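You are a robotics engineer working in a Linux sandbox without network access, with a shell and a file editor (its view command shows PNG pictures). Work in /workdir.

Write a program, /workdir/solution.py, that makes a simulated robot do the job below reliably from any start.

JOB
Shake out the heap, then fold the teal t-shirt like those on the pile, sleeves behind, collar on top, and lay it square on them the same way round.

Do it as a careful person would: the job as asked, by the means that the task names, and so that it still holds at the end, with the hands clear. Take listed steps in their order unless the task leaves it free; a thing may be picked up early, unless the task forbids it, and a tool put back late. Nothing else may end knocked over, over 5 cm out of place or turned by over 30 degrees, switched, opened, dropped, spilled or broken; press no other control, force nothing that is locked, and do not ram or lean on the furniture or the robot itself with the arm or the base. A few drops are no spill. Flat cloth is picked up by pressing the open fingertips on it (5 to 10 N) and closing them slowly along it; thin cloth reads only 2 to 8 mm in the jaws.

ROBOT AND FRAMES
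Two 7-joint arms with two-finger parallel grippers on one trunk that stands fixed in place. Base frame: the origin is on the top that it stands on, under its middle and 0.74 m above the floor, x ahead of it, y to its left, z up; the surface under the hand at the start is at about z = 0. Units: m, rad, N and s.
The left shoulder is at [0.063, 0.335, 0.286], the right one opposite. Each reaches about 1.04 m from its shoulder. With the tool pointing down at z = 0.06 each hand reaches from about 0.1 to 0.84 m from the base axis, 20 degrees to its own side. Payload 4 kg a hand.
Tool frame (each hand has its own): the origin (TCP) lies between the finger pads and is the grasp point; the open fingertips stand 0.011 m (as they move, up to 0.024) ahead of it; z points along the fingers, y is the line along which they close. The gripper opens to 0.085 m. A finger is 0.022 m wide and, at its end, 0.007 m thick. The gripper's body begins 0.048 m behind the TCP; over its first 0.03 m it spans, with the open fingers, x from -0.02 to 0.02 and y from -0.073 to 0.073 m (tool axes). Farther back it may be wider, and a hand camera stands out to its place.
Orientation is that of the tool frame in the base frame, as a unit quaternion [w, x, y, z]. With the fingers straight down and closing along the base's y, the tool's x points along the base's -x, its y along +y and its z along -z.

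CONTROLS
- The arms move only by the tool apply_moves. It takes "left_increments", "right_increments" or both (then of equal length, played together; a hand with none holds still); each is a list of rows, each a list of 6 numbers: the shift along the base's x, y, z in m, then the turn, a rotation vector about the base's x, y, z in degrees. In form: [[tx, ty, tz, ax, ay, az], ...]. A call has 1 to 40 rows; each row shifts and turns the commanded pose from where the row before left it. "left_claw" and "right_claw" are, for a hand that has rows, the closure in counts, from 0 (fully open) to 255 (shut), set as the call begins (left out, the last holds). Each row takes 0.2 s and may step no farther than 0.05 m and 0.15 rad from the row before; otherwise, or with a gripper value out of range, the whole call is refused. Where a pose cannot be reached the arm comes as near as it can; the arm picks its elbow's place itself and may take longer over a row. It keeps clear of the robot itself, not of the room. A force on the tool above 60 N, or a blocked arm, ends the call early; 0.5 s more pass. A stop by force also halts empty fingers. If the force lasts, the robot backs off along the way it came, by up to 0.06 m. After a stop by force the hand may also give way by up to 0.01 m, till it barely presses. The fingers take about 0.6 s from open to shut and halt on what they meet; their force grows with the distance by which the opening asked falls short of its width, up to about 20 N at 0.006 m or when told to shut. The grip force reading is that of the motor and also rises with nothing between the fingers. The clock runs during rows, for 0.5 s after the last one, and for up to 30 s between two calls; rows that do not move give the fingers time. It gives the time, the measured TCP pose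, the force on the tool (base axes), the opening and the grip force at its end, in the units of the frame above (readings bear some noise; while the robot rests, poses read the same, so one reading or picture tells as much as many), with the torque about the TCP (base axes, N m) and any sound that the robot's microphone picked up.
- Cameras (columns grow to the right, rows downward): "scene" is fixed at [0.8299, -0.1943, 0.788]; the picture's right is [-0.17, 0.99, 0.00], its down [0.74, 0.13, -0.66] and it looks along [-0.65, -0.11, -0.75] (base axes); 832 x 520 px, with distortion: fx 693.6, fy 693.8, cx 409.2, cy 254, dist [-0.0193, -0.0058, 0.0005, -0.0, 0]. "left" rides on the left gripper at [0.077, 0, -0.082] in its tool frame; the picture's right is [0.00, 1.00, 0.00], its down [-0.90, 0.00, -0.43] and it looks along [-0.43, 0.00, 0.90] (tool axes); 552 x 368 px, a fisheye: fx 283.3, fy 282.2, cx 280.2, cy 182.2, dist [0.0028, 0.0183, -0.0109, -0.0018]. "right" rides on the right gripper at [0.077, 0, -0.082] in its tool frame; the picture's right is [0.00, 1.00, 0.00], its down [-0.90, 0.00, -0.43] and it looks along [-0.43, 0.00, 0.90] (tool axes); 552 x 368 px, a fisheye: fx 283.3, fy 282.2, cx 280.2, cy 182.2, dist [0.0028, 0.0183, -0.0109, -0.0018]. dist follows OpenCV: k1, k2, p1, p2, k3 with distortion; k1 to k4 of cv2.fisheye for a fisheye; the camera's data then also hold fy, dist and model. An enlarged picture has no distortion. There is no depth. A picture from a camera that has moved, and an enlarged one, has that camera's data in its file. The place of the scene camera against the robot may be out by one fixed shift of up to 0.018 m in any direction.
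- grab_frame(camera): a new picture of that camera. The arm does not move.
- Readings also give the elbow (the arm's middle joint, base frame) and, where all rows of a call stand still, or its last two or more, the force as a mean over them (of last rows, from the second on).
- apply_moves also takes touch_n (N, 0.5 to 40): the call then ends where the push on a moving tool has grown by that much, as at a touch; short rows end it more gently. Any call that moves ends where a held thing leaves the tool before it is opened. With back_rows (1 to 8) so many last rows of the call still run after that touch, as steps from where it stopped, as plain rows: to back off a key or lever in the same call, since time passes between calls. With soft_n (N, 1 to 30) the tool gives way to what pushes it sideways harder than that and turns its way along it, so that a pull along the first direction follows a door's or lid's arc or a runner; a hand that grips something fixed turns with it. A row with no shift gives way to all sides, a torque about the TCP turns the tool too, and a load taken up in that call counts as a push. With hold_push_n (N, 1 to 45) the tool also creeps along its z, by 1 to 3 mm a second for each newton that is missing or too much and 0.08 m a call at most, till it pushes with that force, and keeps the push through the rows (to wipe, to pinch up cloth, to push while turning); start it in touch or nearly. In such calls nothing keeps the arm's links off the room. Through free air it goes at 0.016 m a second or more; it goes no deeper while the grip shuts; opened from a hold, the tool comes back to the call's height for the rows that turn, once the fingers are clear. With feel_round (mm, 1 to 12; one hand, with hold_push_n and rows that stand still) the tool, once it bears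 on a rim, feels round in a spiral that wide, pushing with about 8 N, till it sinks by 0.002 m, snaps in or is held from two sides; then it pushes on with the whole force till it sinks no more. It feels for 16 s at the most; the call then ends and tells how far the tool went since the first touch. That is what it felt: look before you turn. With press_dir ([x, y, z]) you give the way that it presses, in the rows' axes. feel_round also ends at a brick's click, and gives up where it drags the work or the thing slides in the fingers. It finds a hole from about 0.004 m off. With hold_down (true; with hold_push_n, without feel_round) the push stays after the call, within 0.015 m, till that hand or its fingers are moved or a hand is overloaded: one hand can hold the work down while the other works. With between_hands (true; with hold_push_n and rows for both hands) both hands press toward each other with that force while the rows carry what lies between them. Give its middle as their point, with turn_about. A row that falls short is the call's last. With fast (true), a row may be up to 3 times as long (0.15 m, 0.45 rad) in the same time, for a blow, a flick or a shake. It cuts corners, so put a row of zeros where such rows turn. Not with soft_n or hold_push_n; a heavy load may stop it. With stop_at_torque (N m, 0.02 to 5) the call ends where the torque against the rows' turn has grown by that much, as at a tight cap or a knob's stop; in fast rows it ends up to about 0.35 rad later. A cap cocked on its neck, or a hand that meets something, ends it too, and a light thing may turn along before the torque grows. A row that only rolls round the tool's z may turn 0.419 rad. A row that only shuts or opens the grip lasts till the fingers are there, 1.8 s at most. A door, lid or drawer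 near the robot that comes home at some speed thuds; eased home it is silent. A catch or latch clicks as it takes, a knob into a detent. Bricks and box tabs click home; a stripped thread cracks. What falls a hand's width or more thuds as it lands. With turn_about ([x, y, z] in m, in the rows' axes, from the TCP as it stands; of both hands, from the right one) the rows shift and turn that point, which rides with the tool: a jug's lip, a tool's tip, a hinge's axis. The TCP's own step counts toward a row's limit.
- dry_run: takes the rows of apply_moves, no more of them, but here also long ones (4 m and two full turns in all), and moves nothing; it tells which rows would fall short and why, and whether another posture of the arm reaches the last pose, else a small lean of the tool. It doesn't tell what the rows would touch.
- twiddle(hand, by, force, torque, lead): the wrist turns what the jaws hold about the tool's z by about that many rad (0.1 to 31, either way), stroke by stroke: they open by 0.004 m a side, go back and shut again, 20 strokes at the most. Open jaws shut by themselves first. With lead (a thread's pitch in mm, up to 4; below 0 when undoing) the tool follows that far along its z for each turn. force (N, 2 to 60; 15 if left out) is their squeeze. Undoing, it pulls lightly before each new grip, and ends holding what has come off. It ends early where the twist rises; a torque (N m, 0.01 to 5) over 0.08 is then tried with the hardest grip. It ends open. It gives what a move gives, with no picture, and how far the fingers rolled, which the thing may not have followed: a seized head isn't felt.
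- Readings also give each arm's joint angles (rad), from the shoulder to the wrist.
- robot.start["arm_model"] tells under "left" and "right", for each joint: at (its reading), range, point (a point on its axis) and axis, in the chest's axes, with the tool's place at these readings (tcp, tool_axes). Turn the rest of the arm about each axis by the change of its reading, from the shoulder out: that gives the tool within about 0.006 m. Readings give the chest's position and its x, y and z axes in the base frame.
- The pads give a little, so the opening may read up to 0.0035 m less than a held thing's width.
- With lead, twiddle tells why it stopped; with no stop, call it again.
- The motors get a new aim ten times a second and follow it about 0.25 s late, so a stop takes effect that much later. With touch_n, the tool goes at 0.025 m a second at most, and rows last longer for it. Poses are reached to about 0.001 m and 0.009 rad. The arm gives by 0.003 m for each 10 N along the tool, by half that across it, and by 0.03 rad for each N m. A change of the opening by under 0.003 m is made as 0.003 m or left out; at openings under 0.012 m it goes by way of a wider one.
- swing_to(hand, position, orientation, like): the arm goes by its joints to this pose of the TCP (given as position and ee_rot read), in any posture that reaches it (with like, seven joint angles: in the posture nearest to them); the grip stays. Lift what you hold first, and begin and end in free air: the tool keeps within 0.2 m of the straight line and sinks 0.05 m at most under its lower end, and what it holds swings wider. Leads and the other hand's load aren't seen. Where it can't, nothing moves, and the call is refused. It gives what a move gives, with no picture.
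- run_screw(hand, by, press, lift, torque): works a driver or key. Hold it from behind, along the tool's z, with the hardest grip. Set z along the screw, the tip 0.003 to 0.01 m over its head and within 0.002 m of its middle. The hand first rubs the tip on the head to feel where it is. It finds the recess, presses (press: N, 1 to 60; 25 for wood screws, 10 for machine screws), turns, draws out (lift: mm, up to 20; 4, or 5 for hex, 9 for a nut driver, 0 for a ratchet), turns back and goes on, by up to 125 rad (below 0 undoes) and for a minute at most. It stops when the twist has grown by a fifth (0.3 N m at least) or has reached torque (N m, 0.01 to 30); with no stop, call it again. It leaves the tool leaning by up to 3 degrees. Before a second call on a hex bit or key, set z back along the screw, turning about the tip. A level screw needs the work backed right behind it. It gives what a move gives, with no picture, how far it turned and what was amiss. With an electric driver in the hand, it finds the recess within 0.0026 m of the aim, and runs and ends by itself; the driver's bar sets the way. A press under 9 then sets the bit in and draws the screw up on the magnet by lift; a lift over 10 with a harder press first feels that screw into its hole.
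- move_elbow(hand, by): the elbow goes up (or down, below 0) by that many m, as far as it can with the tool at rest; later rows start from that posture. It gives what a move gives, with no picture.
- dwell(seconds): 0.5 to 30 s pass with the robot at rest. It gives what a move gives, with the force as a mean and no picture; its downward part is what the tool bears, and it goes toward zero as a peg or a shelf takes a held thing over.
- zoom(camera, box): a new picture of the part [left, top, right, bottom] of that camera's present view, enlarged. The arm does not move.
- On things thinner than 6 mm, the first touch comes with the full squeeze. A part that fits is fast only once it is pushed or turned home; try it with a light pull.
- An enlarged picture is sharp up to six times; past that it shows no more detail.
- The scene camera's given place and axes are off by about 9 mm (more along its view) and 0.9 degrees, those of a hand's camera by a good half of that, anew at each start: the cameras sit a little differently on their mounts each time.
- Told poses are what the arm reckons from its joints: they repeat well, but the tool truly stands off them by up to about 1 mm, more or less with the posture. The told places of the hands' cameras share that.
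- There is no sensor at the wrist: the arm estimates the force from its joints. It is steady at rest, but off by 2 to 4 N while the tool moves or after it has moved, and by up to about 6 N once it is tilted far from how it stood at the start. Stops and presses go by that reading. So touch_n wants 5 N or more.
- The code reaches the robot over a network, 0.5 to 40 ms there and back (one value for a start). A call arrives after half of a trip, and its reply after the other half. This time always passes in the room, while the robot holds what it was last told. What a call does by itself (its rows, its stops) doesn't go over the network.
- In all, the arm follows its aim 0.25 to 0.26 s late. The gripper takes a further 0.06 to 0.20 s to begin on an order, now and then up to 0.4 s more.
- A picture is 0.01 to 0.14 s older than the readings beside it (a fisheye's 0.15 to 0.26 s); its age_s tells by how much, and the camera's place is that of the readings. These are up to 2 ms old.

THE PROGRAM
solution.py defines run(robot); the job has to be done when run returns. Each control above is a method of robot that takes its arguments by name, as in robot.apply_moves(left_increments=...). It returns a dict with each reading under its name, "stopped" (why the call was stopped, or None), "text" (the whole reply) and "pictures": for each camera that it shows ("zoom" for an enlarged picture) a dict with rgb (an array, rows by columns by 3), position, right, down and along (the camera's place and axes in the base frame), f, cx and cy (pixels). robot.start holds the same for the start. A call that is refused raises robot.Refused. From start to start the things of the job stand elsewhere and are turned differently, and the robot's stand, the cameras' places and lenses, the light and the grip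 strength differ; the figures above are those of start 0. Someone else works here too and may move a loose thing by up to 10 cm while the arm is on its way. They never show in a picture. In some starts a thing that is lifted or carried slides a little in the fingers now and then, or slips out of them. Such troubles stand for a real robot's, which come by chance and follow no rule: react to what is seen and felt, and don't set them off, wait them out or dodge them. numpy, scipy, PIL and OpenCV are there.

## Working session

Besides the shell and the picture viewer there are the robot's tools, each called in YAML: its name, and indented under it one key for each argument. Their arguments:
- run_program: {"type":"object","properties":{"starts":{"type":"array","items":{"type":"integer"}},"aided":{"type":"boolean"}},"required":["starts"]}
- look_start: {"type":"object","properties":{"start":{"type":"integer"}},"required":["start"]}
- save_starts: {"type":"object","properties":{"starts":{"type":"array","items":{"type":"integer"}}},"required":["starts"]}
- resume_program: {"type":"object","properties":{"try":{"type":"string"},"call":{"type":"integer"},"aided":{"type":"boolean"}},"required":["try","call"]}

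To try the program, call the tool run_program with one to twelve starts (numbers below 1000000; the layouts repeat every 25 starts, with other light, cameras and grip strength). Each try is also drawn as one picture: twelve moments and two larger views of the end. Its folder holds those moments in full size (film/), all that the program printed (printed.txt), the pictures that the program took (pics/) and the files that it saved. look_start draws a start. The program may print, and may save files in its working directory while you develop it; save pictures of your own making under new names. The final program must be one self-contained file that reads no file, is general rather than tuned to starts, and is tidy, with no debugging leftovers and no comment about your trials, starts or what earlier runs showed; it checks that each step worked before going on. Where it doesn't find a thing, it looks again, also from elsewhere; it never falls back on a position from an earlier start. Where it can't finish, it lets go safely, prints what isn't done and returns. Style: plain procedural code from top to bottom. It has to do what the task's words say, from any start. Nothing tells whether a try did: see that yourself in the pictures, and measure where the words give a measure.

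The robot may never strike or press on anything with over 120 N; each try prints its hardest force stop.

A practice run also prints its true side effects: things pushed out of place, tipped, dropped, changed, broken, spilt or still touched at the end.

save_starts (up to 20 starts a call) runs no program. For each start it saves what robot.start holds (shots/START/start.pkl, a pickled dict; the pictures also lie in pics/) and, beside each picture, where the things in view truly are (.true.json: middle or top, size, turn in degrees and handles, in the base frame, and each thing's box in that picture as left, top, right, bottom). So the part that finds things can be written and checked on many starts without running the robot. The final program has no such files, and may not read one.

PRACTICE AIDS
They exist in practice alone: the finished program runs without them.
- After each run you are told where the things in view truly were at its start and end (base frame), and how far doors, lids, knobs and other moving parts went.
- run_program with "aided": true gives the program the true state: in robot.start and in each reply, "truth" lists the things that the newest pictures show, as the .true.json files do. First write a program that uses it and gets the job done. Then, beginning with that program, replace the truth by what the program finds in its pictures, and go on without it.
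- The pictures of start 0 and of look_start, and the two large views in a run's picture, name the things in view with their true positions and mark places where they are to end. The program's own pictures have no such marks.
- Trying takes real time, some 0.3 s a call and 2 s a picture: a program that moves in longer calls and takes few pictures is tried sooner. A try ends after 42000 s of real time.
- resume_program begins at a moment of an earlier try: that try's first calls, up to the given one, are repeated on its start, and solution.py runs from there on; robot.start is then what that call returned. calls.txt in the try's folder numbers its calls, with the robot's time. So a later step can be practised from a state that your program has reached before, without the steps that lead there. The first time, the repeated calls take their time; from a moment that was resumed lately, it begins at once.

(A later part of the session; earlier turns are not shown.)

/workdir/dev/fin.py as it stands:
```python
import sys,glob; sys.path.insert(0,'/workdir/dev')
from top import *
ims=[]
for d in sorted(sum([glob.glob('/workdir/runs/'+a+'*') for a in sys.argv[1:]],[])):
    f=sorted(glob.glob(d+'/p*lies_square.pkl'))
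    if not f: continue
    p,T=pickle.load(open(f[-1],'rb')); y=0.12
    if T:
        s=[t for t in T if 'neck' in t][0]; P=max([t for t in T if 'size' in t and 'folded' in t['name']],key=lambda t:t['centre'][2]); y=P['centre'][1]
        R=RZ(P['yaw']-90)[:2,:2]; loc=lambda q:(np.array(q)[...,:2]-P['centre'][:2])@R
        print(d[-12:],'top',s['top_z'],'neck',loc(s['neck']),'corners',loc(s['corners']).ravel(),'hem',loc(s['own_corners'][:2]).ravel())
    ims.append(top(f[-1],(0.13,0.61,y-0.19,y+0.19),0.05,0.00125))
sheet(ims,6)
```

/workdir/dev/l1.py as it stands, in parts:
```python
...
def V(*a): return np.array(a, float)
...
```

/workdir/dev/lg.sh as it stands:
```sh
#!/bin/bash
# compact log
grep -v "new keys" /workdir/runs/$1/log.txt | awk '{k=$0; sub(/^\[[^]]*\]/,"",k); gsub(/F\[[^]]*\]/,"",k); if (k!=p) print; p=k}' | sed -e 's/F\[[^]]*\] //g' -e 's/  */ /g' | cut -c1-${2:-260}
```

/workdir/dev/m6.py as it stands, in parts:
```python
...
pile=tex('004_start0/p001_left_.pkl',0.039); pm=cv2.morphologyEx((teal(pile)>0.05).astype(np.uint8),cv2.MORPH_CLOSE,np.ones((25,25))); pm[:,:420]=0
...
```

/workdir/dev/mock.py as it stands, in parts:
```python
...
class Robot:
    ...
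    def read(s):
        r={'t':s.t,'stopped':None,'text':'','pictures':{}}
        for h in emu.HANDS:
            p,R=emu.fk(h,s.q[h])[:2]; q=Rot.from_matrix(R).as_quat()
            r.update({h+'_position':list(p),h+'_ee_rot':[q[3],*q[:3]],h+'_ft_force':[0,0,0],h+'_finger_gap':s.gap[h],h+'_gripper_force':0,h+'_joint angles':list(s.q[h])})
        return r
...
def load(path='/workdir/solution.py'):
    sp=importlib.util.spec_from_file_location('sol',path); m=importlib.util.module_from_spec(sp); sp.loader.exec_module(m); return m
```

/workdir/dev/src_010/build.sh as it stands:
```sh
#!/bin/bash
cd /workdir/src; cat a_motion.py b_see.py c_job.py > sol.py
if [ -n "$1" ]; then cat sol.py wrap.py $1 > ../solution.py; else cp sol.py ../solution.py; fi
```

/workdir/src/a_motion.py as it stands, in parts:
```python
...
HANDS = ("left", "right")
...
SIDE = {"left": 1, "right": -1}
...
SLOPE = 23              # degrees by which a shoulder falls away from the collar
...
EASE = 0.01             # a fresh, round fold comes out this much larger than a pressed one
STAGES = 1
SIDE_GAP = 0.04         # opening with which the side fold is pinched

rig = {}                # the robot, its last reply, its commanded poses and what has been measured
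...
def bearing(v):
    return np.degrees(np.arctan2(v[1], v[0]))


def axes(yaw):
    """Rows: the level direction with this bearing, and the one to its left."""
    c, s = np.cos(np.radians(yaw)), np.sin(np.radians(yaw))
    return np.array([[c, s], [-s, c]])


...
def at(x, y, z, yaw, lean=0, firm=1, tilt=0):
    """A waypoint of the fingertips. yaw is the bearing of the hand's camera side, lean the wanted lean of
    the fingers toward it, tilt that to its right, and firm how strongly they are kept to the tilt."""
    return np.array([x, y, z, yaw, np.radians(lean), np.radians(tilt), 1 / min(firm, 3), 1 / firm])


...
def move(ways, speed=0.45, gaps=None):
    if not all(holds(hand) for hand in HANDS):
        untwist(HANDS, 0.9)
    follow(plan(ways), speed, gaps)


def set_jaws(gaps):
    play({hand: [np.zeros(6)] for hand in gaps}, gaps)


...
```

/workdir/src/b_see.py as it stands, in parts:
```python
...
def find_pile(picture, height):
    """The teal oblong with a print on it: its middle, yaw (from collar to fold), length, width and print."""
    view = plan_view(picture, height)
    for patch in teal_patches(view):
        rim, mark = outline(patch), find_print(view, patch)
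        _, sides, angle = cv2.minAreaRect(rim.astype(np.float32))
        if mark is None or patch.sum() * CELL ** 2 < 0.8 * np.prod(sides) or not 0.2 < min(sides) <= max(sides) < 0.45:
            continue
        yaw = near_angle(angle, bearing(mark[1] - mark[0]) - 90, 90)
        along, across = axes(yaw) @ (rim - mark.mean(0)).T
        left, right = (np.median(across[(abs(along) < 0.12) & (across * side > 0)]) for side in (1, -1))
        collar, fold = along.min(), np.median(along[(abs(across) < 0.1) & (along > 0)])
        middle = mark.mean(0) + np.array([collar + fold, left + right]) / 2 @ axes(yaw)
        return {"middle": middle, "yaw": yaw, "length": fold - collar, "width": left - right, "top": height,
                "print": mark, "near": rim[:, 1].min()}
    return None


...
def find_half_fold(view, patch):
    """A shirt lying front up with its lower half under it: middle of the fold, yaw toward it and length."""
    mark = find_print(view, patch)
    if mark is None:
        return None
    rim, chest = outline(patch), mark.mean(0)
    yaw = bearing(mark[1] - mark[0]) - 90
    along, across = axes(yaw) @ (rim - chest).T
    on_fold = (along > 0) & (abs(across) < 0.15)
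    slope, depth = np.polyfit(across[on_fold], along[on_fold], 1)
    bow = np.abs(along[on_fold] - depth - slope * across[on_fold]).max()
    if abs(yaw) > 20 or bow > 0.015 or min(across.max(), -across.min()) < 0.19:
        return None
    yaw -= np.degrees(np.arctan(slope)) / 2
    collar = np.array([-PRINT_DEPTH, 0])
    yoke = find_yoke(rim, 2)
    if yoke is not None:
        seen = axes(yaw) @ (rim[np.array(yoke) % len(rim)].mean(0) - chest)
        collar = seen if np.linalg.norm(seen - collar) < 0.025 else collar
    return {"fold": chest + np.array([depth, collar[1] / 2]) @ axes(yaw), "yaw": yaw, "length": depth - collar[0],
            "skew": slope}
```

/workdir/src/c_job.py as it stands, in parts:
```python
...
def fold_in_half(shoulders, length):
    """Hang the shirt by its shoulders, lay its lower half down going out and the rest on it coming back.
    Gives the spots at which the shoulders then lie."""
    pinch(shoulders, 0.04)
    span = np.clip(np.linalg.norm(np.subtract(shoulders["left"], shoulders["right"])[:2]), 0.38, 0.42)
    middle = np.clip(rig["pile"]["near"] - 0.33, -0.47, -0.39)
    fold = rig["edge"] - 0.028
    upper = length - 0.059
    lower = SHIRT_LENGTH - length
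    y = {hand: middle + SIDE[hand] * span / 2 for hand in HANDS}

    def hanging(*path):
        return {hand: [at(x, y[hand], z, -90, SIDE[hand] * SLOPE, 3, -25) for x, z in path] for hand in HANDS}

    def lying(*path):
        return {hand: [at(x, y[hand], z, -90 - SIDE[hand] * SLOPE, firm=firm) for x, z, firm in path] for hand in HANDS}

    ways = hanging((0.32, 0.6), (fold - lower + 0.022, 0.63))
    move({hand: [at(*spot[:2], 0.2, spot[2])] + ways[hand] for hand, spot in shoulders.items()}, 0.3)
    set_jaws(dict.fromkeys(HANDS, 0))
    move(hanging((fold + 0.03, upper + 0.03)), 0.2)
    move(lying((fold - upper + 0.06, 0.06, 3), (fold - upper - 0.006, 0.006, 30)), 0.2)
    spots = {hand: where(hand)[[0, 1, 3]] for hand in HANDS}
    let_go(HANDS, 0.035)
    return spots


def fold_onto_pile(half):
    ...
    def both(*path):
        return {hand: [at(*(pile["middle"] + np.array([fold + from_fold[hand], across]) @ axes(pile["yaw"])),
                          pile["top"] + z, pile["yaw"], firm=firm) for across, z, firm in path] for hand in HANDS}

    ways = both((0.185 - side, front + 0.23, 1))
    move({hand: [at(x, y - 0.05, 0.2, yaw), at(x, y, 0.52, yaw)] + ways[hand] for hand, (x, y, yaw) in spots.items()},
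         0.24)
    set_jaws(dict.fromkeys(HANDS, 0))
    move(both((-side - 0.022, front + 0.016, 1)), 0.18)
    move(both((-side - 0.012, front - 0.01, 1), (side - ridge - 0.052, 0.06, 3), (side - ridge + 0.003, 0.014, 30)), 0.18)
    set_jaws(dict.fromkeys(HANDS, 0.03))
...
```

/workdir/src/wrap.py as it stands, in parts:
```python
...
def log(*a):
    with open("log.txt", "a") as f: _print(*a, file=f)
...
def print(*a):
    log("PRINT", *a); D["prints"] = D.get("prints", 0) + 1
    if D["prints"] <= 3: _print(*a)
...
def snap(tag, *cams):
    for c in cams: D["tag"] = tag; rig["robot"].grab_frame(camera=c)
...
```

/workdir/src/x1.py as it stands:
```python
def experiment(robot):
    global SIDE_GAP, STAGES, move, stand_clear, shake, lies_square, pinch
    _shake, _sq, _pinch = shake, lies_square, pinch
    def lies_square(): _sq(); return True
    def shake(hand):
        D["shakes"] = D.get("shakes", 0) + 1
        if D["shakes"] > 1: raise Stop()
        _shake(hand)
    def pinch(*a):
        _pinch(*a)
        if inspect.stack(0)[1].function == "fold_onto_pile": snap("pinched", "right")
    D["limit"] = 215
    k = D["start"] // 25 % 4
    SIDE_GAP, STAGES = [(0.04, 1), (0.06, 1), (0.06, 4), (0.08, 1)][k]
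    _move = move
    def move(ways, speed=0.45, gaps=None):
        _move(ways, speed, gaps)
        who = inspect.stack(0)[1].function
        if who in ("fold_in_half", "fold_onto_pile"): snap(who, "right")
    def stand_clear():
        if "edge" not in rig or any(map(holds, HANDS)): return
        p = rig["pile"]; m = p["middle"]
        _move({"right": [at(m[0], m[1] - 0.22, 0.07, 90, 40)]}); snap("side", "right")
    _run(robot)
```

View /workdir/pics/m.png

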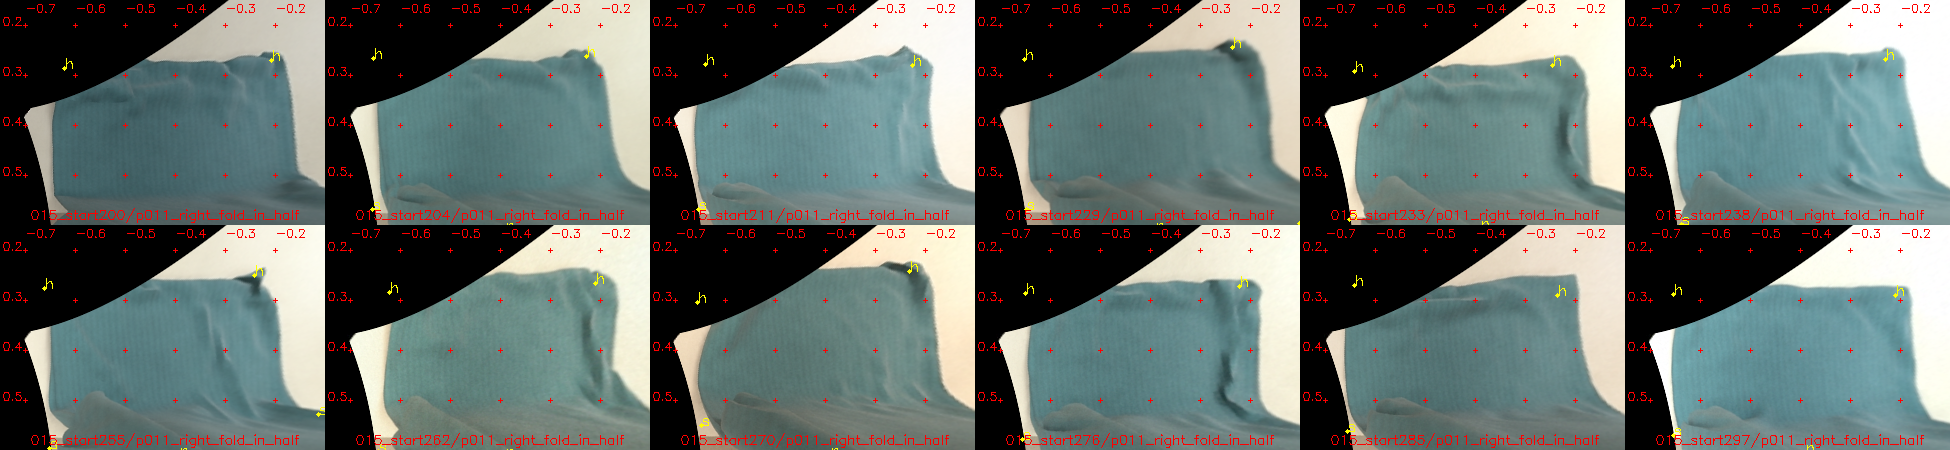

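```bash
cd /workdir/src; python3 - <<'E'
s=open('a_motion.py').read()
s=s.replace("STAGES = 1\nSIDE_GAP = 0.04 ","STAGES = 4\nV = dict(twist=0, lean=0, drag=0)\nSIDE_GAP = 0.06 ")
open('a_motion.py','w').write(s)
s=open('b_see.py').read()
s=s.replace('''"print": mark, "near": rim[:, 1].min()}''','''"print": mark, "slant": bearing(mark[1] - mark[0]) - yaw, "near": rim[:, 1].min()}''')
s=s.replace('''    yaw = bearing(mark[1] - mark[0]) - 90
    along, across = axes(yaw) @ (rim - chest).T''','''    yaw = bearing(mark[1] - mark[0]) - rig["pile"]["slant"]
    along, across = axes(yaw) @ (rim - chest).T''')
open('b_see.py','w').write(s)
s=open('c_job.py').read()
s=s.replace('''        return {hand: [at(x, y[hand], z, -90, SIDE[hand] * SLOPE, 3, -25) for x, z in path] for hand in HANDS}''','''        return {hand: [at(x, y[hand] + aside, z, -90, SIDE[hand] * SLOPE, 3, -25) for x, aside, z in path]
                for hand in HANDS}''')
s=s.replace("hanging((0.32, 0.6), (fold - lower + 0.022, 0.63))","hanging((0.3, 0.04, 0.6), (fold - lower - 0.04, 0.04, 0.62))")
s=s.replace("hanging((fold + 0.03, upper + 0.03))","hanging((fold - lower + 0.12, 0.025, 0.53), (fold + 0.03, 0, upper + 0.03))")
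s=s.replace('''                          pile["top"] + z, pile["yaw"], firm=firm) for across, z, firm in path] for hand in HANDS}

    ways = both((0.185 - side, front + 0.23, 1))
    move({hand: [at(x, y - 0.05, 0.2, yaw), at(x, y, 0.52, yaw)] + ways[hand] for hand, (x, y, yaw) in spots.items()},
         0.24)
    set_jaws(dict.fromkeys(HANDS, 0))
    move(both((-side - 0.022, front + 0.016, 1)), 0.18)
''','''                          pile["top"] + z, pile["yaw"] + twist[hand] * (z > 0.1), V["lean"], firm=firm) for across, z, firm in path] for hand in HANDS}

    twist = {"left": 0, "right": V["twist"]}
    ways = both((0.185 + V["drag"] - side, front + 0.23, 1))
    move({hand: [at(x, y - 0.05, 0.2, yaw + twist[hand], V["lean"]), at(x, y, 0.52, yaw + twist[hand], V["lean"])] + ways[hand] for hand, (x, y, yaw) in spots.items()},
         0.24)
    set_jaws(dict.fromkeys(HANDS, 0))
    move(both((0.05 + V["drag"] - side, front + 0.09, 1), (-side - 0.022, front + 0.016, 1)), 0.18)
''')
open('c_job.py','w').write(s)
s=open('x1.py').read()
s=s.replace('''    SIDE_GAP, STAGES = [(0.04, 1), (0.06, 1), (0.06, 4), (0.08, 1)][k]
''','''    V.update([{}, dict(twist=20), dict(twist=20, lean=-15), dict(twist=20, lean=-15, drag=0.06)][k])
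''').replace('''        if inspect.stack(0)[1].function == "fold_onto_pile": snap("pinched", "right")
''','')
open('x1.py','w').write(s)
E
./build.sh x1.py; cd ../dev; python3 m6.py 75 2>&1 | grep -E "^ *(39|4[01]|5[4-9]|60) |fail|Error" | cut -c1-200
```

```text
 39 t= 85.3 rows 14 gap 0.107 over 0.00 back -0.11 [ 0.19 -0.14  0.64] [ 0.18 -0.55  0.64] [ 1.4  0.7 -0.1  1.7  0.3  1.9 -0.9] [-0.7  0.6  0.5  2.  -0.4  1.9 -0.9] 
 40 t= 86.0 rows  1 gap 0.149 over 0.00 back -0.11 [ 0.19 -0.14  0.64] [ 0.18 -0.55  0.64] [ 1.3  0.3 -0.1  0.5  0.2  1.9  0.2] [-0.7 -0.3  0.3  1.1 -0.1  1.9 -0.6] 
 41 t= 89.3 rows 14 gap 0.157 over 0.00 back -0.10 [ 0.56 -0.18  0.34] [ 0.56 -0.6   0.34] [ 1.3  0.6 -0.1  1.2  0.2  1.8  0.7] [-0.6  0.6  0.6  1.2 -0.9  1.9 -0.6] 
 54 t=106.4 rows  1 gap 0.033 over 0.00 back 0.00 [ 0.51 -0.25  0.03] [ 0.26 -0.26  0.03] [ 1.   1.3  0.4  0.5 -0.3  1.3 -0.9] [ 0.4  0.5  0.1  2.5 -0.3  0.3  0. ] 
 55 t=111.5 rows 23 gap 0.027 over 0.00 back -0.11 [0.5  0.25 0.53] [0.25 0.22 0.53] [ 1.   1.3  0.3  0.8 -0.4  1.9 -0.9]  -> find_pile {'middle': [0.3667, 0.1233], 'yaw': 2.674, 'length': 0.3351, 'wi
 56 t=112.2 rows  1 gap 0.027 over 0.00 back 0.00 [0.5  0.25 0.53] [0.25 0.22 0.53] [ 0.2  0.3  0.3  0.8 -0.3  1.9 -0.1] [ 1.   0.6 -0.3  0.4  0.   1.8 -0.9] 
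 57 t=114.9 rows 11 gap 0.027 over 0.00 back 0.00 [ 0.52 -0.02  0.32] [ 0.26 -0.04  0.32] [ 0.6  0.8  0.3  0.9 -0.3  1.9 -0.6] [ 1.   0.5 -0.4  1.5 -0.1  1.8 -0.9] 
 58 t=117.8 rows 12 gap 0.012 over 0.00 back 0.00 [0.51 0.24 0.08] [0.25 0.23 0.08] [ 0.6  0.8  0.3  1.5 -0.3  1.9 -0.6] [ 1.   1.  -0.3  1.6 -0.1  1.5 -1.1] <<<<
 59 t=118.5 rows  1 gap 0.026 over 0.00 back 0.00 [0.51 0.24 0.08] [0.25 0.23 0.08] [ 0.3  0.8  0.3  1.5 -0.2  1.1 -0. ] [ 1.   1.  -0.2  1.1 -0.1  1.2 -1.1] 
 60 t=119.6 rows  3 gap 0.023 over 0.00 back 0.00 [0.51 0.28 0.09] [0.25 0.26 0.09] [ 0.3  0.8  0.3  1.5 -0.2  1.1  0.1] [ 1.   1.1 -0.2  1.  -0.1  1.3 -1.1] 
```

run_program:
  starts: [307,309,314,340,341,342,369,371,373,383,386,399]
  aided: true

```text
start 307: the program ran to its end; ended at 163 s after 95 calls; force stops 0; side effects: none; picture: runs/016_start307/film.png
truly, at the start (base frame, m): teal t-shirt middle [0.36, -0.294, 0.041], its own corners (two of the hem, then the upper outer ends) [[0.347, -0.199, 0.009], [0.382, -0.302, 0.001], [0.253, -0.208, 0.008], [0.424, -0.218, 0.001]], the middle of its top edge [0.325, -0.4, 0.004], 12% lying open; folded teal t-shirt middle [0.364, 0.131, 0.029], turned 92.0 degrees; folded teal t-shirt middle [0.347, 0.126, 0.009], turned 89.0 degrees
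truly, at the end (base frame, m): teal t-shirt middle [0.376, 0.132, 0.053], its own corners (two of the hem, then the upper outer ends) [[0.251, 0.131, 0.043], [0.253, 0.188, 0.048], [0.33, 0.073, 0.048], [0.326, 0.168, 0.04]], the middle of its top edge [0.192, 0.124, 0.041], 27% lying open; folded teal t-shirt middle [0.347, 0.126, 0.009], turned 89.0 degrees; folded teal t-shirt middle [0.364, 0.131, 0.029], turned 92.0 degrees
The shirt lies folded on the pile.

start 309: the program ran to its end; ended at 162 s after 95 calls; force stops 0; side effects: none; picture: runs/016_start309/film.png
truly, at the start (base frame, m): teal t-shirt middle [0.36, -0.294, 0.041], its own corners (two of the hem, then the upper outer ends) [[0.347, -0.199, 0.009], [0.382, -0.302, 0.001], [0.253, -0.208, 0.008], [0.424, -0.218, 0.001]], the middle of its top edge [0.325, -0.4, 0.004], 12% lying open; folded teal t-shirt middle [0.369, 0.116, 0.029], turned 91.0 degrees; folded teal t-shirt middle [0.352, 0.111, 0.009], turned 88.0 degrees
truly, at the end (base frame, m): teal t-shirt middle [0.388, 0.114, 0.05], its own corners (two of the hem, then the upper outer ends) [[0.252, 0.113, 0.041], [0.262, 0.162, 0.045], [0.349, 0.073, 0.057], [0.351, 0.16, 0.04]], the middle of its top edge [0.204, 0.112, 0.041], 29% lying open; folded teal t-shirt middle [0.352, 0.111, 0.009], turned 88.0 degrees; folded teal t-shirt middle [0.369, 0.116, 0.029], turned 91.0 degrees
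The shirt lies folded on the pile.

start 314: the program ran to its end; ended at 168 s after 94 calls; force stops 0; side effects: none; picture: runs/016_start314/film.png
truly, at the start (base frame, m): teal t-shirt middle [0.36, -0.294, 0.041], its own corners (two of the hem, then the upper outer ends) [[0.347, -0.199, 0.009], [0.382, -0.302, 0.001], [0.253, -0.208, 0.008], [0.424, -0.218, 0.001]], the middle of its top edge [0.325, -0.4, 0.004], 12% lying open; folded teal t-shirt middle [0.37, 0.128, 0.029], turned 93.0 degrees; folded teal t-shirt middle [0.354, 0.121, 0.009], turned 90.0 degrees
truly, at the end (base frame, m): teal t-shirt middle [0.382, 0.128, 0.052], its own corners (two of the hem, then the upper outer ends) [[0.245, 0.112, 0.041], [0.248, 0.188, 0.042], [0.343, 0.088, 0.058], [0.337, 0.152, 0.04]], the middle of its top edge [0.195, 0.119, 0.041], 29% lying open; folded teal t-shirt middle [0.354, 0.121, 0.009], turned 90.0 degrees; folded teal t-shirt middle [0.37, 0.128, 0.029], turned 93.0 degrees
The shirt lies folded on the pile.

start 340: the program ran to its end; ended at 168 s after 95 calls; force stops 0; side effects: none; picture: runs/016_start340/film.png
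truly, at the start (base frame, m): teal t-shirt middle [0.36, -0.294, 0.041], its own corners (two of the hem, then the upper outer ends) [[0.347, -0.199, 0.009], [0.382, -0.302, 0.001], [0.253, -0.208, 0.008], [0.424, -0.218, 0.001]], the middle of its top edge [0.325, -0.4, 0.004], 12% lying open; folded teal t-shirt middle [0.361, 0.132, 0.029], turned 90.0 degrees; folded teal t-shirt middle [0.344, 0.129, 0.009], turned 87.0 degrees
truly, at the end (base frame, m): teal t-shirt middle [0.379, 0.132, 0.052], its own corners (two of the hem, then the upper outer ends) [[0.236, 0.111, 0.041], [0.241, 0.222, 0.05], [0.331, 0.074, 0.049], [0.325, 0.19, 0.04]], the middle of its top edge [0.204, 0.138, 0.042], 27% lying open; folded teal t-shirt middle [0.344, 0.129, 0.009], turned 87.0 degrees; folded teal t-shirt middle [0.361, 0.132, 0.029], turned 90.0 degrees
The shirt lies folded on the pile.

start 341: the program ran to its end; ended at 165 s after 94 calls; force stops 0; side effects: none; picture: runs/016_start341/film.png
truly, at the start (base frame, m): teal t-shirt middle [0.36, -0.294, 0.041], its own corners (two of the hem, then the upper outer ends) [[0.347, -0.199, 0.009], [0.382, -0.302, 0.001], [0.253, -0.208, 0.008], [0.424, -0.218, 0.001]], the middle of its top edge [0.325, -0.4, 0.004], 12% lying open; folded teal t-shirt middle [0.364, 0.066, 0.029], turned 90.0 degrees; folded teal t-shirt middle [0.347, 0.063, 0.009], turned 88.0 degrees
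truly, at the end (base frame, m): teal t-shirt middle [0.376, 0.067, 0.051], its own corners (two of the hem, then the upper outer ends) [[0.237, 0.062, 0.041], [0.249, 0.102, 0.046], [0.336, 0.005, 0.048], [0.32, 0.107, 0.04]], the middle of its top edge [0.191, 0.068, 0.041], 28% lying open; folded teal t-shirt middle [0.347, 0.063, 0.009], turned 88.0 degrees; folded teal t-shirt middle [0.364, 0.067, 0.029], turned 90.0 degrees
The shirt lies folded on the pile.

start 342: the program ran to its end; ended at 161 s after 95 calls; force stops 0; side effects: none; picture: runs/016_start342/film.png
truly, at the start (base frame, m): teal t-shirt middle [0.36, -0.294, 0.041], its own corners (two of the hem, then the upper outer ends) [[0.347, -0.199, 0.009], [0.382, -0.302, 0.001], [0.253, -0.208, 0.008], [0.424, -0.218, 0.001]], the middle of its top edge [0.325, -0.4, 0.004], 12% lying open; folded teal t-shirt middle [0.366, 0.124, 0.029], turned 89.0 degrees; folded teal t-shirt middle [0.349, 0.122, 0.009], turned 87.0 degrees
truly, at the end (base frame, m): teal t-shirt middle [0.39, 0.124, 0.051], its own corners (two of the hem, then the upper outer ends) [[0.261, 0.12, 0.041], [0.258, 0.166, 0.044], [0.336, 0.102, 0.052], [0.35, 0.159, 0.04]], the middle of its top edge [0.2, 0.117, 0.041], 28% lying open; folded teal t-shirt middle [0.349, 0.122, 0.009], turned 87.0 degrees; folded teal t-shirt middle [0.366, 0.124, 0.029], turned 89.0 degrees
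The shirt lies folded on the pile.

start 369: the program ran to its end; ended at 169 s after 95 calls; force stops 0; side effects: none; picture: runs/016_start369/film.png
truly, at the start (base frame, m): teal t-shirt middle [0.36, -0.294, 0.041], its own corners (two of the hem, then the upper outer ends) [[0.347, -0.199, 0.009], [0.382, -0.302, 0.001], [0.253, -0.208, 0.008], [0.424, -0.218, 0.001]], the middle of its top edge [0.325, -0.4, 0.004], 12% lying open; folded teal t-shirt middle [0.363, 0.137, 0.029], turned 91.0 degrees; folded teal t-shirt middle [0.345, 0.132, 0.009], turned 89.0 degrees
truly, at the end (base frame, m): teal t-shirt middle [0.379, 0.131, 0.052], its own corners (two of the hem, then the upper outer ends) [[0.247, 0.119, 0.041], [0.259, 0.219, 0.049], [0.326, 0.085, 0.053], [0.336, 0.174, 0.04]], the middle of its top edge [0.198, 0.125, 0.041], 28% lying open; folded teal t-shirt middle [0.345, 0.132, 0.009], turned 89.0 degrees; folded teal t-shirt middle [0.363, 0.137, 0.029], turned 91.0 degrees
The shirt lies folded on the pile.

start 371: the program ran to its end; ended at 183 s after 99 calls; force stops 0; side effects: none; picture: runs/016_start371/film.png
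truly, at the start (base frame, m): teal t-shirt middle [0.36, -0.294, 0.041], its own corners (two of the hem, then the upper outer ends) [[0.347, -0.199, 0.009], [0.382, -0.302, 0.001], [0.253, -0.208, 0.008], [0.424, -0.218, 0.001]], the middle of its top edge [0.325, -0.4, 0.004], 12% lying open; folded teal t-shirt middle [0.368, 0.144, 0.029], turned 93.0 degrees; folded teal t-shirt middle [0.352, 0.137, 0.009], turned 90.0 degrees
truly, at the end (base frame, m): teal t-shirt middle [0.382, 0.141, 0.051], its own corners (two of the hem, then the upper outer ends) [[0.244, 0.114, 0.047], [0.244, 0.193, 0.047], [0.33, 0.094, 0.054], [0.344, 0.186, 0.04]], the middle of its top edge [0.199, 0.13, 0.041], 28% lying open; folded teal t-shirt middle [0.352, 0.137, 0.009], turned 90.0 degrees; folded teal t-shirt middle [0.368, 0.144, 0.029], turned 93.0 degrees
The shirt lies folded on the pile.

start 373: the program ran to its end; ended at 69 s after 40 calls; force stops 0; side effects: staff tee is still touched; picture: runs/016_start373/film.png
truly, at the start (base frame, m): teal t-shirt middle [0.36, -0.294, 0.041], its own corners (two of the hem, then the upper outer ends) [[0.347, -0.199, 0.009], [0.382, -0.302, 0.001], [0.253, -0.208, 0.008], [0.424, -0.218, 0.001]], the middle of its top edge [0.325, -0.4, 0.004], 12% lying open; folded teal t-shirt middle [0.361, 0.126, 0.029], turned 91.0 degrees; folded teal t-shirt middle [0.344, 0.121, 0.009], turned 89.0 degrees
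truly, at the end (base frame, m): teal t-shirt middle [0.396, -0.077, 0.255], its own corners (two of the hem, then the upper outer ends) [[0.413, -0.217, 0.013], [0.35, -0.061, 0.119], [0.369, -0.042, 0.593], [0.343, -0.116, 0.003]], the middle of its top edge [0.376, 0.017, 0.337], 8% lying open; folded teal t-shirt middle [0.344, 0.121, 0.009], turned 89.0 degrees; folded teal t-shirt middle [0.361, 0.126, 0.029], turned 91.0 degrees
A step failed: stopped in row 1 (right hand): the held thing left the tool; the commanded pose is now the measured one
dev time limit

start 383: the program ran to its end; ended at 162 s after 95 calls; force stops 0; side effects: none; picture: runs/016_start383/film.png
truly, at the start (base frame, m): teal t-shirt middle [0.36, -0.294, 0.041], its own corners (two of the hem, then the upper outer ends) [[0.347, -0.199, 0.009], [0.382, -0.302, 0.001], [0.253, -0.208, 0.008], [0.424, -0.218, 0.001]], the middle of its top edge [0.325, -0.4, 0.004], 12% lying open; folded teal t-shirt middle [0.366, 0.119, 0.029], turned 90.0 degrees; folded teal t-shirt middle [0.349, 0.116, 0.009], turned 88.0 degrees
truly, at the end (base frame, m): teal t-shirt middle [0.378, 0.137, 0.052], its own corners (two of the hem, then the upper outer ends) [[0.243, 0.171, 0.047], [0.228, 0.183, 0.046], [0.335, 0.067, 0.053], [0.339, 0.214, 0.04]], the middle of its top edge [0.192, 0.121, 0.041], 25% lying open; folded teal t-shirt middle [0.349, 0.116, 0.009], turned 88.0 degrees; folded teal t-shirt middle [0.366, 0.119, 0.029], turned 90.0 degrees
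The shirt lies folded on the pile.

start 386: the program ran to its end; ended at 169 s after 95 calls; force stops 0; side effects: none; picture: runs/016_start386/film.png
truly, at the start (base frame, m): teal t-shirt middle [0.36, -0.294, 0.041], its own corners (two of the hem, then the upper outer ends) [[0.347, -0.199, 0.009], [0.382, -0.302, 0.001], [0.253, -0.208, 0.008], [0.424, -0.218, 0.001]], the middle of its top edge [0.325, -0.4, 0.004], 12% lying open; folded teal t-shirt middle [0.365, 0.14, 0.029], turned 94.0 degrees; folded teal t-shirt middle [0.35, 0.131, 0.009], turned 91.0 degrees
truly, at the end (base frame, m): teal t-shirt middle [0.381, 0.157, 0.052], its own corners (two of the hem, then the upper outer ends) [[0.238, 0.183, 0.041], [0.231, 0.196, 0.052], [0.343, 0.078, 0.052], [0.328, 0.241, 0.04]], the middle of its top edge [0.201, 0.132, 0.041], 25% lying open; folded teal t-shirt middle [0.35, 0.131, 0.009], turned 91.0 degrees; folded teal t-shirt middle [0.365, 0.14, 0.029], turned 94.0 degrees
The shirt lies folded on the pile.

start 399: the program ran to its end; ended at 163 s after 95 calls; force stops 0; side effects: none; picture: runs/016_start399/film.png
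truly, at the start (base frame, m): teal t-shirt middle [0.36, -0.294, 0.041], its own corners (two of the hem, then the upper outer ends) [[0.347, -0.199, 0.009], [0.382, -0.302, 0.001], [0.253, -0.208, 0.008], [0.424, -0.218, 0.001]], the middle of its top edge [0.325, -0.4, 0.004], 12% lying open; folded teal t-shirt middle [0.361, 0.126, 0.029], turned 91.0 degrees; folded teal t-shirt middle [0.344, 0.121, 0.009], turned 89.0 degrees
truly, at the end (base frame, m): teal t-shirt middle [0.375, 0.145, 0.052], its own corners (two of the hem, then the upper outer ends) [[0.235, 0.168, 0.046], [0.246, 0.163, 0.051], [0.331, 0.076, 0.055], [0.336, 0.224, 0.04]], the middle of its top edge [0.191, 0.127, 0.043], 25% lying open; folded teal t-shirt middle [0.344, 0.121, 0.009], turned 89.0 degrees; folded teal t-shirt middle [0.361, 0.126, 0.029], turned 91.0 degrees
The shirt lies folded on the pile.
```

```bash
cd /workdir; python3 dev/fin.py 016; cat > dev/sum.sh <<'E'
#!/bin/bash
for r in /workdir/runs/$1*; do echo ${r##*start} $(grep -E "^  -> (find_half_fold \{|lies_square)|!!|failed" $r/log.txt | sed -e "s/  -> find_half_fold//;s/'//g" | cut -c1-110| tr '\n' ' '); done
E
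chmod +x dev/sum.sh; dev/sum.sh 016; dev/lg.sh 016_start373 | sed -e 's/q\[[^]]*\]//g' | tail -16; grep -E "c3[4-9]\]" runs/016_start373/log.txt | sed -e 's/q\[[^]]*\]//g' | cut -c60-
```

```text
016_start307 top 0.088 neck [-0.172 -0.001] corners [ 0.171 -0.11   0.182  0.123 -0.151  0.133 -0.161 -0.118] hem [-0.113  0.004 -0.109  0.061]
016_start309 top 0.081 neck [-0.165 -0.001] corners [ 0.173 -0.137  0.175  0.133 -0.148  0.136 -0.156 -0.125] hem [-0.117 -0.001 -0.106  0.048]
016_start314 top 0.081 neck [-0.175  0.   ] corners [ 0.165 -0.137  0.174  0.126 -0.145  0.129 -0.162 -0.136] hem [-0.126 -0.009 -0.119  0.066]
016_start340 top 0.087 neck [-0.157  0.006] corners [ 0.17  -0.128  0.178  0.132 -0.141  0.139 -0.143 -0.131] hem [-0.125 -0.021 -0.12   0.09 ]
016_start341 top 0.08 neck [-0.173  0.001] corners [ 0.173  0.132 -0.152  0.131 -0.163 -0.119  0.161 -0.135] hem [-0.127 -0.005 -0.115  0.035]
016_start342 top 0.076 neck [-0.166 -0.01 ] corners [ 0.192 -0.13   0.182  0.134 -0.132  0.13  -0.148 -0.136] hem [-0.105 -0.006 -0.109  0.04 ]
016_start369 top 0.074 neck [-0.165 -0.009] corners [ 0.171 -0.134  0.184  0.126 -0.142  0.133 -0.149 -0.141] hem [-0.116 -0.016 -0.103  0.084]
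016_start371 top 0.091 neck [-0.17  -0.005] corners [ 0.142 -0.143  0.185  0.125 -0.144  0.135 -0.149 -0.135] hem [-0.125 -0.023 -0.121  0.055]
016_start383 top 0.081 neck [-0.174  0.002] corners [ 0.176 -0.098  0.175  0.134 -0.151  0.144 -0.167 -0.099] hem [-0.123  0.052 -0.138  0.064]
016_start386 top 0.079 neck [-0.164  0.003] corners [ 0.172 -0.104  0.177  0.129 -0.146  0.136 -0.163 -0.109] hem [-0.124  0.052 -0.13   0.065]
016_start399 top 0.075 neck [-0.17   0.004] corners [ 0.18  -0.092  0.169  0.143 -0.138  0.136 -0.161 -0.1  ] hem [-0.125  0.044 -0.114  0.039]
307 {fold: [0.5161, -0.4006], yaw: -1.8913, length: 0.3626, skew: 0.0093} -> lies_square True
309 {fold: [0.5244, -0.3983], yaw: -0.82, length: 0.359, skew: 0.0213} -> lies_square True
314 {fold: [0.5129, -0.3985], yaw: -1.1839, length: 0.3617, skew: 0.0365} -> lies_square True
340 {fold: [0.5181, -0.4049], yaw: -1.7916, length: 0.3512, skew: 0.0102} -> lies_square True
341 {fold: [0.521, -0.4111], yaw: -1.1541, length: 0.3573, skew: 0.0224} -> lies_square True
342 {fold: [0.5135, -0.39], yaw: -0.0732, length: 0.3538, skew: 0.0438} -> lies_square True
369 {fold: [0.5121, -0.3936], yaw: -0.8456, length: 0.3642, skew: 0.0325} -> lies_square True
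371 {fold: [0.513, -0.4031], yaw: -2.1488, length: 0.357, skew: 0.0263} -> lies_square True
373 !! stopped stopped in row 1 (right hand): the held thing left the tool; the commanded pose is now the measu PRINT A step failed: stopped in row 1 (right hand): the held thing left the tool; the commanded pose is now th
383 {fold: [0.5216, -0.4129], yaw: -2.7358, length: 0.3503, skew: -0.0163} -> lies_square True
386 {fold: [0.5165, -0.4058], yaw: -2.0486, length: 0.3553, skew: 0.0081} -> lies_square True
399 {fold: [0.5132, -0.3932], yaw: -0.6495, length: 0.3535, skew: 0.0546} -> lies_square True
[100s t=46.5 c30] set_jaws<pinch | l [ 0.252 -0.234 0.026] g4.8/40  | r [ 0.301 -0.718 0.324] g85.2/0 
[188s t=50.6 c31] shake<shake | l [ 0.368 -0.229 0.883] g4.8/41  | r [ 0.3 -0.72 0.324] g85.2/0 
[315s t=57.6 c32] shake<shake | l [ 0.368 -0.229 0.882] g4.8/41  | r [ 0.3 -0.72 0.324] g85.2/0 
[347s t=59.2 c33] take_lowest_corner<shake_out | l [ 0.323 -0.447 0.799] g4.8/41  | r [ 0.3 -0.72 0.324] g85.2/0 
[404s t=62.1 c34] take_lowest_corner<shake_out | l [ 0.37 -0.046 0.617] g4.8/41  | r [ 0.38 -0.535 0.304] g85.2/0 
[424s t=63.1 c35] dwell take_lowest_corner<shake_out | l [ 0.37 -0.047 0.617] g4.8/41  | r [ 0.38 -0.535 0.303] g85.2/0 
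 p008_right_shake_out call 36 ([[0.414, -0.218, 0.008], [0.35, -0.061, 0.119], [0.369, -0.042, 0.593], [0.341, -0.114, 0.003]], [0.377, 0.016, 0.337], 0.08, 0.637)
 -> grip_on_tip [0.4171, -0.1935, 90]
[475s t=65.2 c37] pinch<pinch | l [ 0.37 -0.047 0.617] g4.8/41  | r [ 0.417 -0.194 0.154] g65.1/0 
[500s t=66.5 c38] pinch<pinch | l [ 0.37 -0.047 0.617] g4.8/40  | r [ 0.417 -0.194 0.037] g65.1/0 
[520s t=67.6 c39] pinch<pinch | l [ 0.37 -0.047 0.617] g4.8/41  | r [ 0.417 -0.194 0.018] g65.1/0 
[540s t=68.7 c40] pinch<pinch | l [ 0.37 -0.047 0.617] g4.8/41  | r [ 0.417 -0.194 0.024] g38.4/3 
 !! stopped stopped in row 1 (right hand): the held thing left the tool; the commanded pose is now the measured one
PRINT A step failed: stopped in row 1 (right hand): the held thing left the tool; the commanded pose is now the measured one
PRINT dev time limit
mount [ 0.002 -0.007 -0.008 0.002 0.005 -0.009]
 -0.046  0.617] F[-1  0  0] g4.8/41  | r [ 0.38  -0.535  0.304] F[ 0 -1  2] g85.2/0 
0.37  -0.047  0.617] F[-1  0  0] g4.8/41  | r [ 0.38  -0.535  0.303] F[ 0 -1  2] g85.2/0 
[-1  0  1] g4.8/41  | r [ 0.417 -0.194  0.154] F[ 1 -1  2] g65.1/0 
[-1 -1  0] g4.8/40  | r [ 0.417 -0.194  0.037] F[ 0 -1  0] g65.1/0 
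[-1 -1  0] g4.8/41  | r [ 0.417 -0.194  0.018] F[-2 -1  4] g65.1/0 
```

View /workdir/pics/m.png

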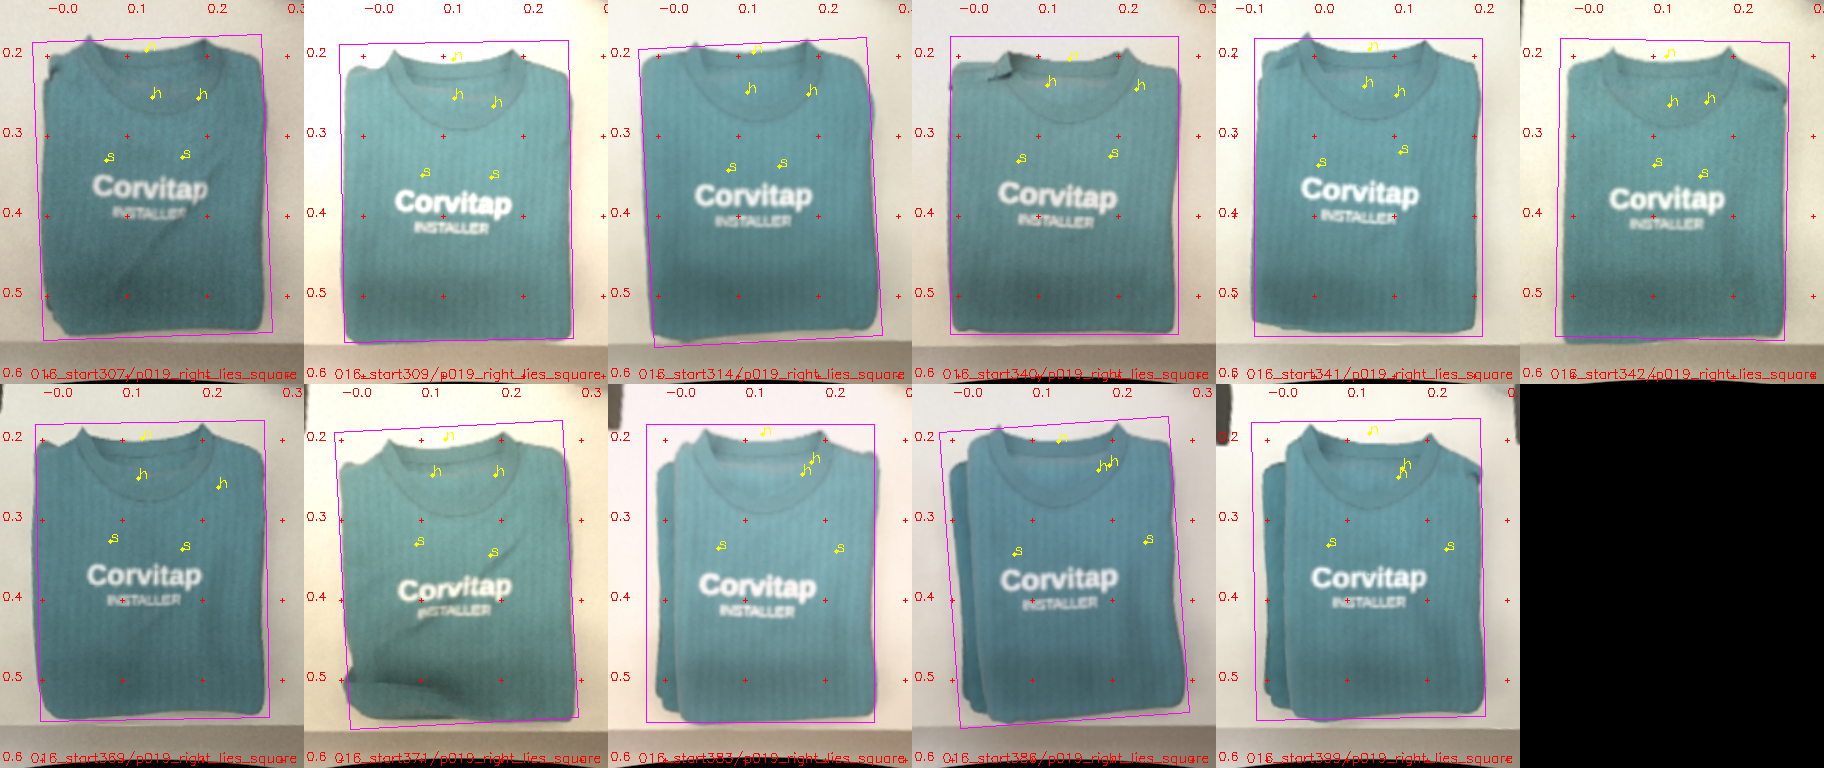

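```bash
cd /workdir; cat > /tmp/a.py <<'E'
import pickle,numpy as np,cv2,json
np.set_printoptions(precision=3,suppress=True)
def ray(s,u,v):
    p=pickle.load(open(f'/workdir/shots/{s}/start.pkl','rb'))['pictures']['scene']
    K=np.array([[p['f'],0,p['cx']],[0,p.get('fy',p['f']),p['cy']],[0,0,1]])
    x,y=cv2.undistortPoints(np.array([[[u*1.3,v*1.3]]],float),K,np.array(p['dist']))[0,0]
    return np.array(p['position']),x*np.array(p['right'])+y*np.array(p['down'])+np.array(p['along'])
def hit(s,u,v,ax,val):
    o,d=ray(s,u,v); return o+d*(val-o[ax])/d[ax]
print('pole 3',hit(3,458,662-426,1,0),hit(3,605,428-426,1,0))
print('pole 18',hit(18,1742-1280,640-426,1,0),hit(18,1868-1280,428-426,1,0))
print('pole 2',[hit(2,*q,1,0) for q in((318,315),(212,175),(190,100),(185,60),(150,45),(180,15),(266,65),(240,112))])
print('bracket',hit(3,495,712-426,1,0),hit(18,1793-1280,665-426,1,0),hit(18,1708-1280,632-426,1,0),hit(2,278,345,1,0))
R=np.array([[-1,1],[-1,-1]])*0.7071
T=lambda p:R@p[:2]+[0.2,-0.4]
print('table corner',[T(hit(*q,2,0)) for q in((2,202,197),(2,140,400),(3,177,765-426),(6,791-640,640-426),(6,786-640,825-426),(18,1572-1280,711-426),(18,1568-1280,825-426))])
print('wall',[T(hit(*q,2,0)) for q in((3,380,535-426),(6,1083-640,585-426),(18,1600-1280,582-426))])
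for s in (2,3,6,18):
    print(s,[(t['name'],t['centre'],t.get('yaw')) for t in json.load(open(f'/workdir/shots/{s}/pics/000_scene.true.json'))['things']])
z=pickle.load(open('/workdir/shots/2/start.pkl','rb')); print(z['arm_model'])
E
python3 /tmp/a.py; cat dev/mock.py
```

```text
pole 3 [-0.019 -0.     0.123] [-0.127  0.     0.558]
pole 18 [-0.028 -0.     0.132] [-0.136  0.     0.563]
pole 2 [array([0.019, 0.   , 0.036]), array([-0.148,  0.   ,  0.684]), array([-0.152,  0.   ,  0.809]), array([-0.147,  0.   ,  0.857]), array([-0.175,  0.   ,  0.888]), array([-0.141, -0.   ,  0.904]), array([-0.058,  0.   ,  0.805]), array([-0.098,  0.   ,  0.759])]
bracket [-0.137  0.     0.142] [-0.14   0.     0.132] [0.053 0.    0.111] [-0.095 -0.     0.035]
table corner [array([ 0.546, -0.737]), array([ 0.55 , -0.189]), array([ 0.565, -0.721]), array([ 0.559, -0.745]), array([ 0.558, -0.294]), array([ 0.301, -0.735]), array([ 0.556, -0.727])]
wall [array([-0.235, -0.743]), array([-0.244, -0.755]), array([-0.255, -0.68 ])]
2 [('teal t-shirt', [-0.188, 0.038, 0.041], None)]
3 [('teal t-shirt', [-0.188, 0.038, 0.041], None)]
6 [('teal t-shirt', [-0.188, 0.038, 0.041], None)]
18 [('teal t-shirt', [-0.188, 0.038, 0.041], None)]
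{'left': {'at': [0.05079, 0.27838, 0.69761, 1.57673, -0.18588, 1.3467, -2.47697], 'range': [[-3.05433, 3.05433], [-2.19911, 2.19911], [-3.05433, 3.05433], [0.03491, 2.53073], [-3.05433, 3.05433], [-2.04204, 2.04204], [-3.05433, 3.05433]], 'point': [[0.06, 0.33, -0.1283], [0.0603, 0.3354, 0.0], [0.1183, 0.3388, 0.2023], [0.1798, 0.3308, 0.4035], [0.3433, 0.4516, 0.3572], [0.4247, 0.5155, 0.3343], [0.426, 0.5154, 0.1669]], 'axis': [[0.0, 0.0, -1.0], [0.0508, 0.9987, 0.0], [0.2745, -0.014, 0.9615], [-0.5778, 0.7968, 0.1765], [0.767, 0.6041, -0.2164], [-0.6195, 0.785, -0.0039], [0.0071, 0.0007, -1.0]], 'slides': [False, False, False, False, False, False, False], 'tcp': [0.427, 0.5155, 0.0248], 'tool_axes': [[-1.0, -0.0035, -0.0071], [-0.0035, 1.0, 0.0006], [0.0071, 0.0007, -1.0]]}, 'right': {'at': [0.92625, 0.49602, 0.04503, 1.37654, -0.02356, 1.26903, 2.26264], 'range': [[-3.05433, 3.05433], [-2.19911, 2.19911], [-3.05433, 3.05433], [0.03491, 2.53073], [-3.05433, 3.05433], [-2.04204, 2.04204], [-3.05433, 3.05433]], 'point': [[0.06, -0.33, -0.1283], [0.0643, -0.3332, 0.0], [0.1296, -0.257, 0.1851], [0.1848, -0.173, 0.37], [0.3067, -0.0155, 0.308], [0.371, 0.0625, 0.2765], [0.3708, 0.0628, 0.1091]], 'axis': [[0.0, 0.0, 1.0], [-0.7993, 0.6009, 0.0], [-0.286, -0.3804, -0.8795], [-0.7747, 0.632, -0.0215], [-0.6085, -0.7359, 0.2968], [-0.7705, 0.6375, 0.001], [0.0005, -0.001, 1.0]], 'slides': [False, False, False, False, False, False, False], 'tcp': [0.3707, 0.0629, -0.033], 'tool_axes': [[-1.0, -0.0006, 0.0005], [-0.0006, 1.0, 0.001], [-0.0005, 0.001, -1.0]]}}
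import inspect, sys, os, pickle, importlib.util, numpy as np, cv2
from scipy.spatial.transform import Rotation as Rot
sys.path.insert(0,'/workdir/dev')
import emu
from ikfit import step
class Robot:
    class Refused(Exception): pass
    def __init__(s, start=0, q=None, pics=None):
        s.start=pickle.load(open(f'/workdir/shots/{start}/start.pkl','rb')); emu.set_arms(s.start)
        s.q={h:np.array(q[h] if q else s.start[h+'_joint angles'],float) for h in emu.HANDS}
        s.cmd={h:emu.fk(h,s.q[h])[:2] for h in emu.HANDS}; s.t=0; s.gap={h:0.085 for h in emu.HANDS}; s.pics=pics; s.n=0
        if q: s.start={**s.start,**s.read()}
    def read(s):
        r={'t':s.t,'stopped':None,'text':'','pictures':{}}
        for h in emu.HANDS:
            p,R=emu.fk(h,s.q[h])[:2]; q=Rot.from_matrix(R).as_quat()
            r.update({h+'_position':list(p),h+'_ee_rot':[q[3],*q[:3]],h+'_ft_force':[0,0,0],h+'_finger_gap':s.gap[h],h+'_gripper_force':0,h+'_joint angles':list(s.q[h])})
        return r
    def apply_moves(s,**k):
        n=max(len(k.get(h+'_increments',[])) for h in emu.HANDS); assert 1<=n<=40
        worst=9; err=0; back=9; mx={h:np.zeros(7) for h in emu.HANDS}; f=3 if k.get('fast') else 1
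        for h in emu.HANDS:
            if h+'_claw' in k: assert h+'_increments' in k; s.gap[h]=max(0.004,0.085*(1-k[h+'_claw']/255))
        for i in range(n):
            for h in emu.HANDS:
                if h+'_increments' not in k: continue
                r=np.array(k[h+'_increments'][i],float); assert np.linalg.norm(r[:3])<=0.05*f+1e-6 and np.radians(np.linalg.norm(r[3:]))<=0.15*f+1e-6,r
                p,R=s.cmd[h]; s.cmd[h]=(p+r[:3],cv2.Rodrigues(np.radians(r[3:]))[0]@R)
                s.q[h]=step(h,step(h,s.q[h],p+r[:3]/2,cv2.Rodrigues(np.radians(r[3:])/2)[0]@R),*s.cmd[h])
                lo,hi=emu.S['arm'][h]['range'].T; over=np.maximum(s.q[h]-hi,lo-s.q[h]); err=max(err,over.max()); mx[h]=np.where(abs(s.q[h])>abs(mx[h]),s.q[h],mx[h])
                b=emu.balls(h,s.q[h]); back=min(back,(b[:,0]-b[:,3]).min())
            worst=min(worst,emu.gapof(emu.balls('left',s.q['left']),emu.balls('right',s.q['right'])))
        s.t+=0.2*n+0.5; s.n+=1
        s.bad=getattr(s,'bad',[])
        if worst<0.01 or err>0.15 or back<-0.235: s.bad.append(([x.function for x in inspect.stack(0) if x.function not in ('apply_moves','play','follow','move')][:2],round(worst,3),round(err,2),round(back,2),*[np.round(mx[h],1) for h in emu.HANDS]))
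        if not getattr(s,'quiet',0): print(f'{s.n:3d} t={s.t:5.1f} rows {n:2d} gap {worst:.3f} over {err:.2f} back {back:.2f}',*[np.round(s.cmd[h][0],2) for h in emu.HANDS],*[np.round(mx[h],1) for h in emu.HANDS],'<<<<' if worst<0.02 or err>0.004 or back<-0.22 else '')
        return s.read()
    def swing_to(s,hand,position,orientation,like=None):
        o=orientation; s.cmd[hand]=(np.array(position),Rot.from_quat([*o[1:],o[0]]).as_matrix())
        q0=s.q[hand]; s.q[hand],e=emu.ik(hand,*s.cmd[hand],like); s.t+=0.8+abs(q0-s.q[hand]).max()/0.35; s.n+=1
        if not getattr(s,'quiet',0): print(s.n,'swing',hand,np.round(position,2),round(e,3),np.round(s.q[hand],1))
        return s.read()
    def dwell(s,seconds): s.t+=seconds; return s.read()
    def grab_frame(s,camera):
        r=s.read(); p,t=s.pics(s,camera); r['pictures']={camera:p}; r['truth']=t; return r
def load(path='/workdir/solution.py'):
    sp=importlib.util.spec_from_file_location('sol',path); m=importlib.util.module_from_spec(sp); sp.loader.exec_module(m); return m
```

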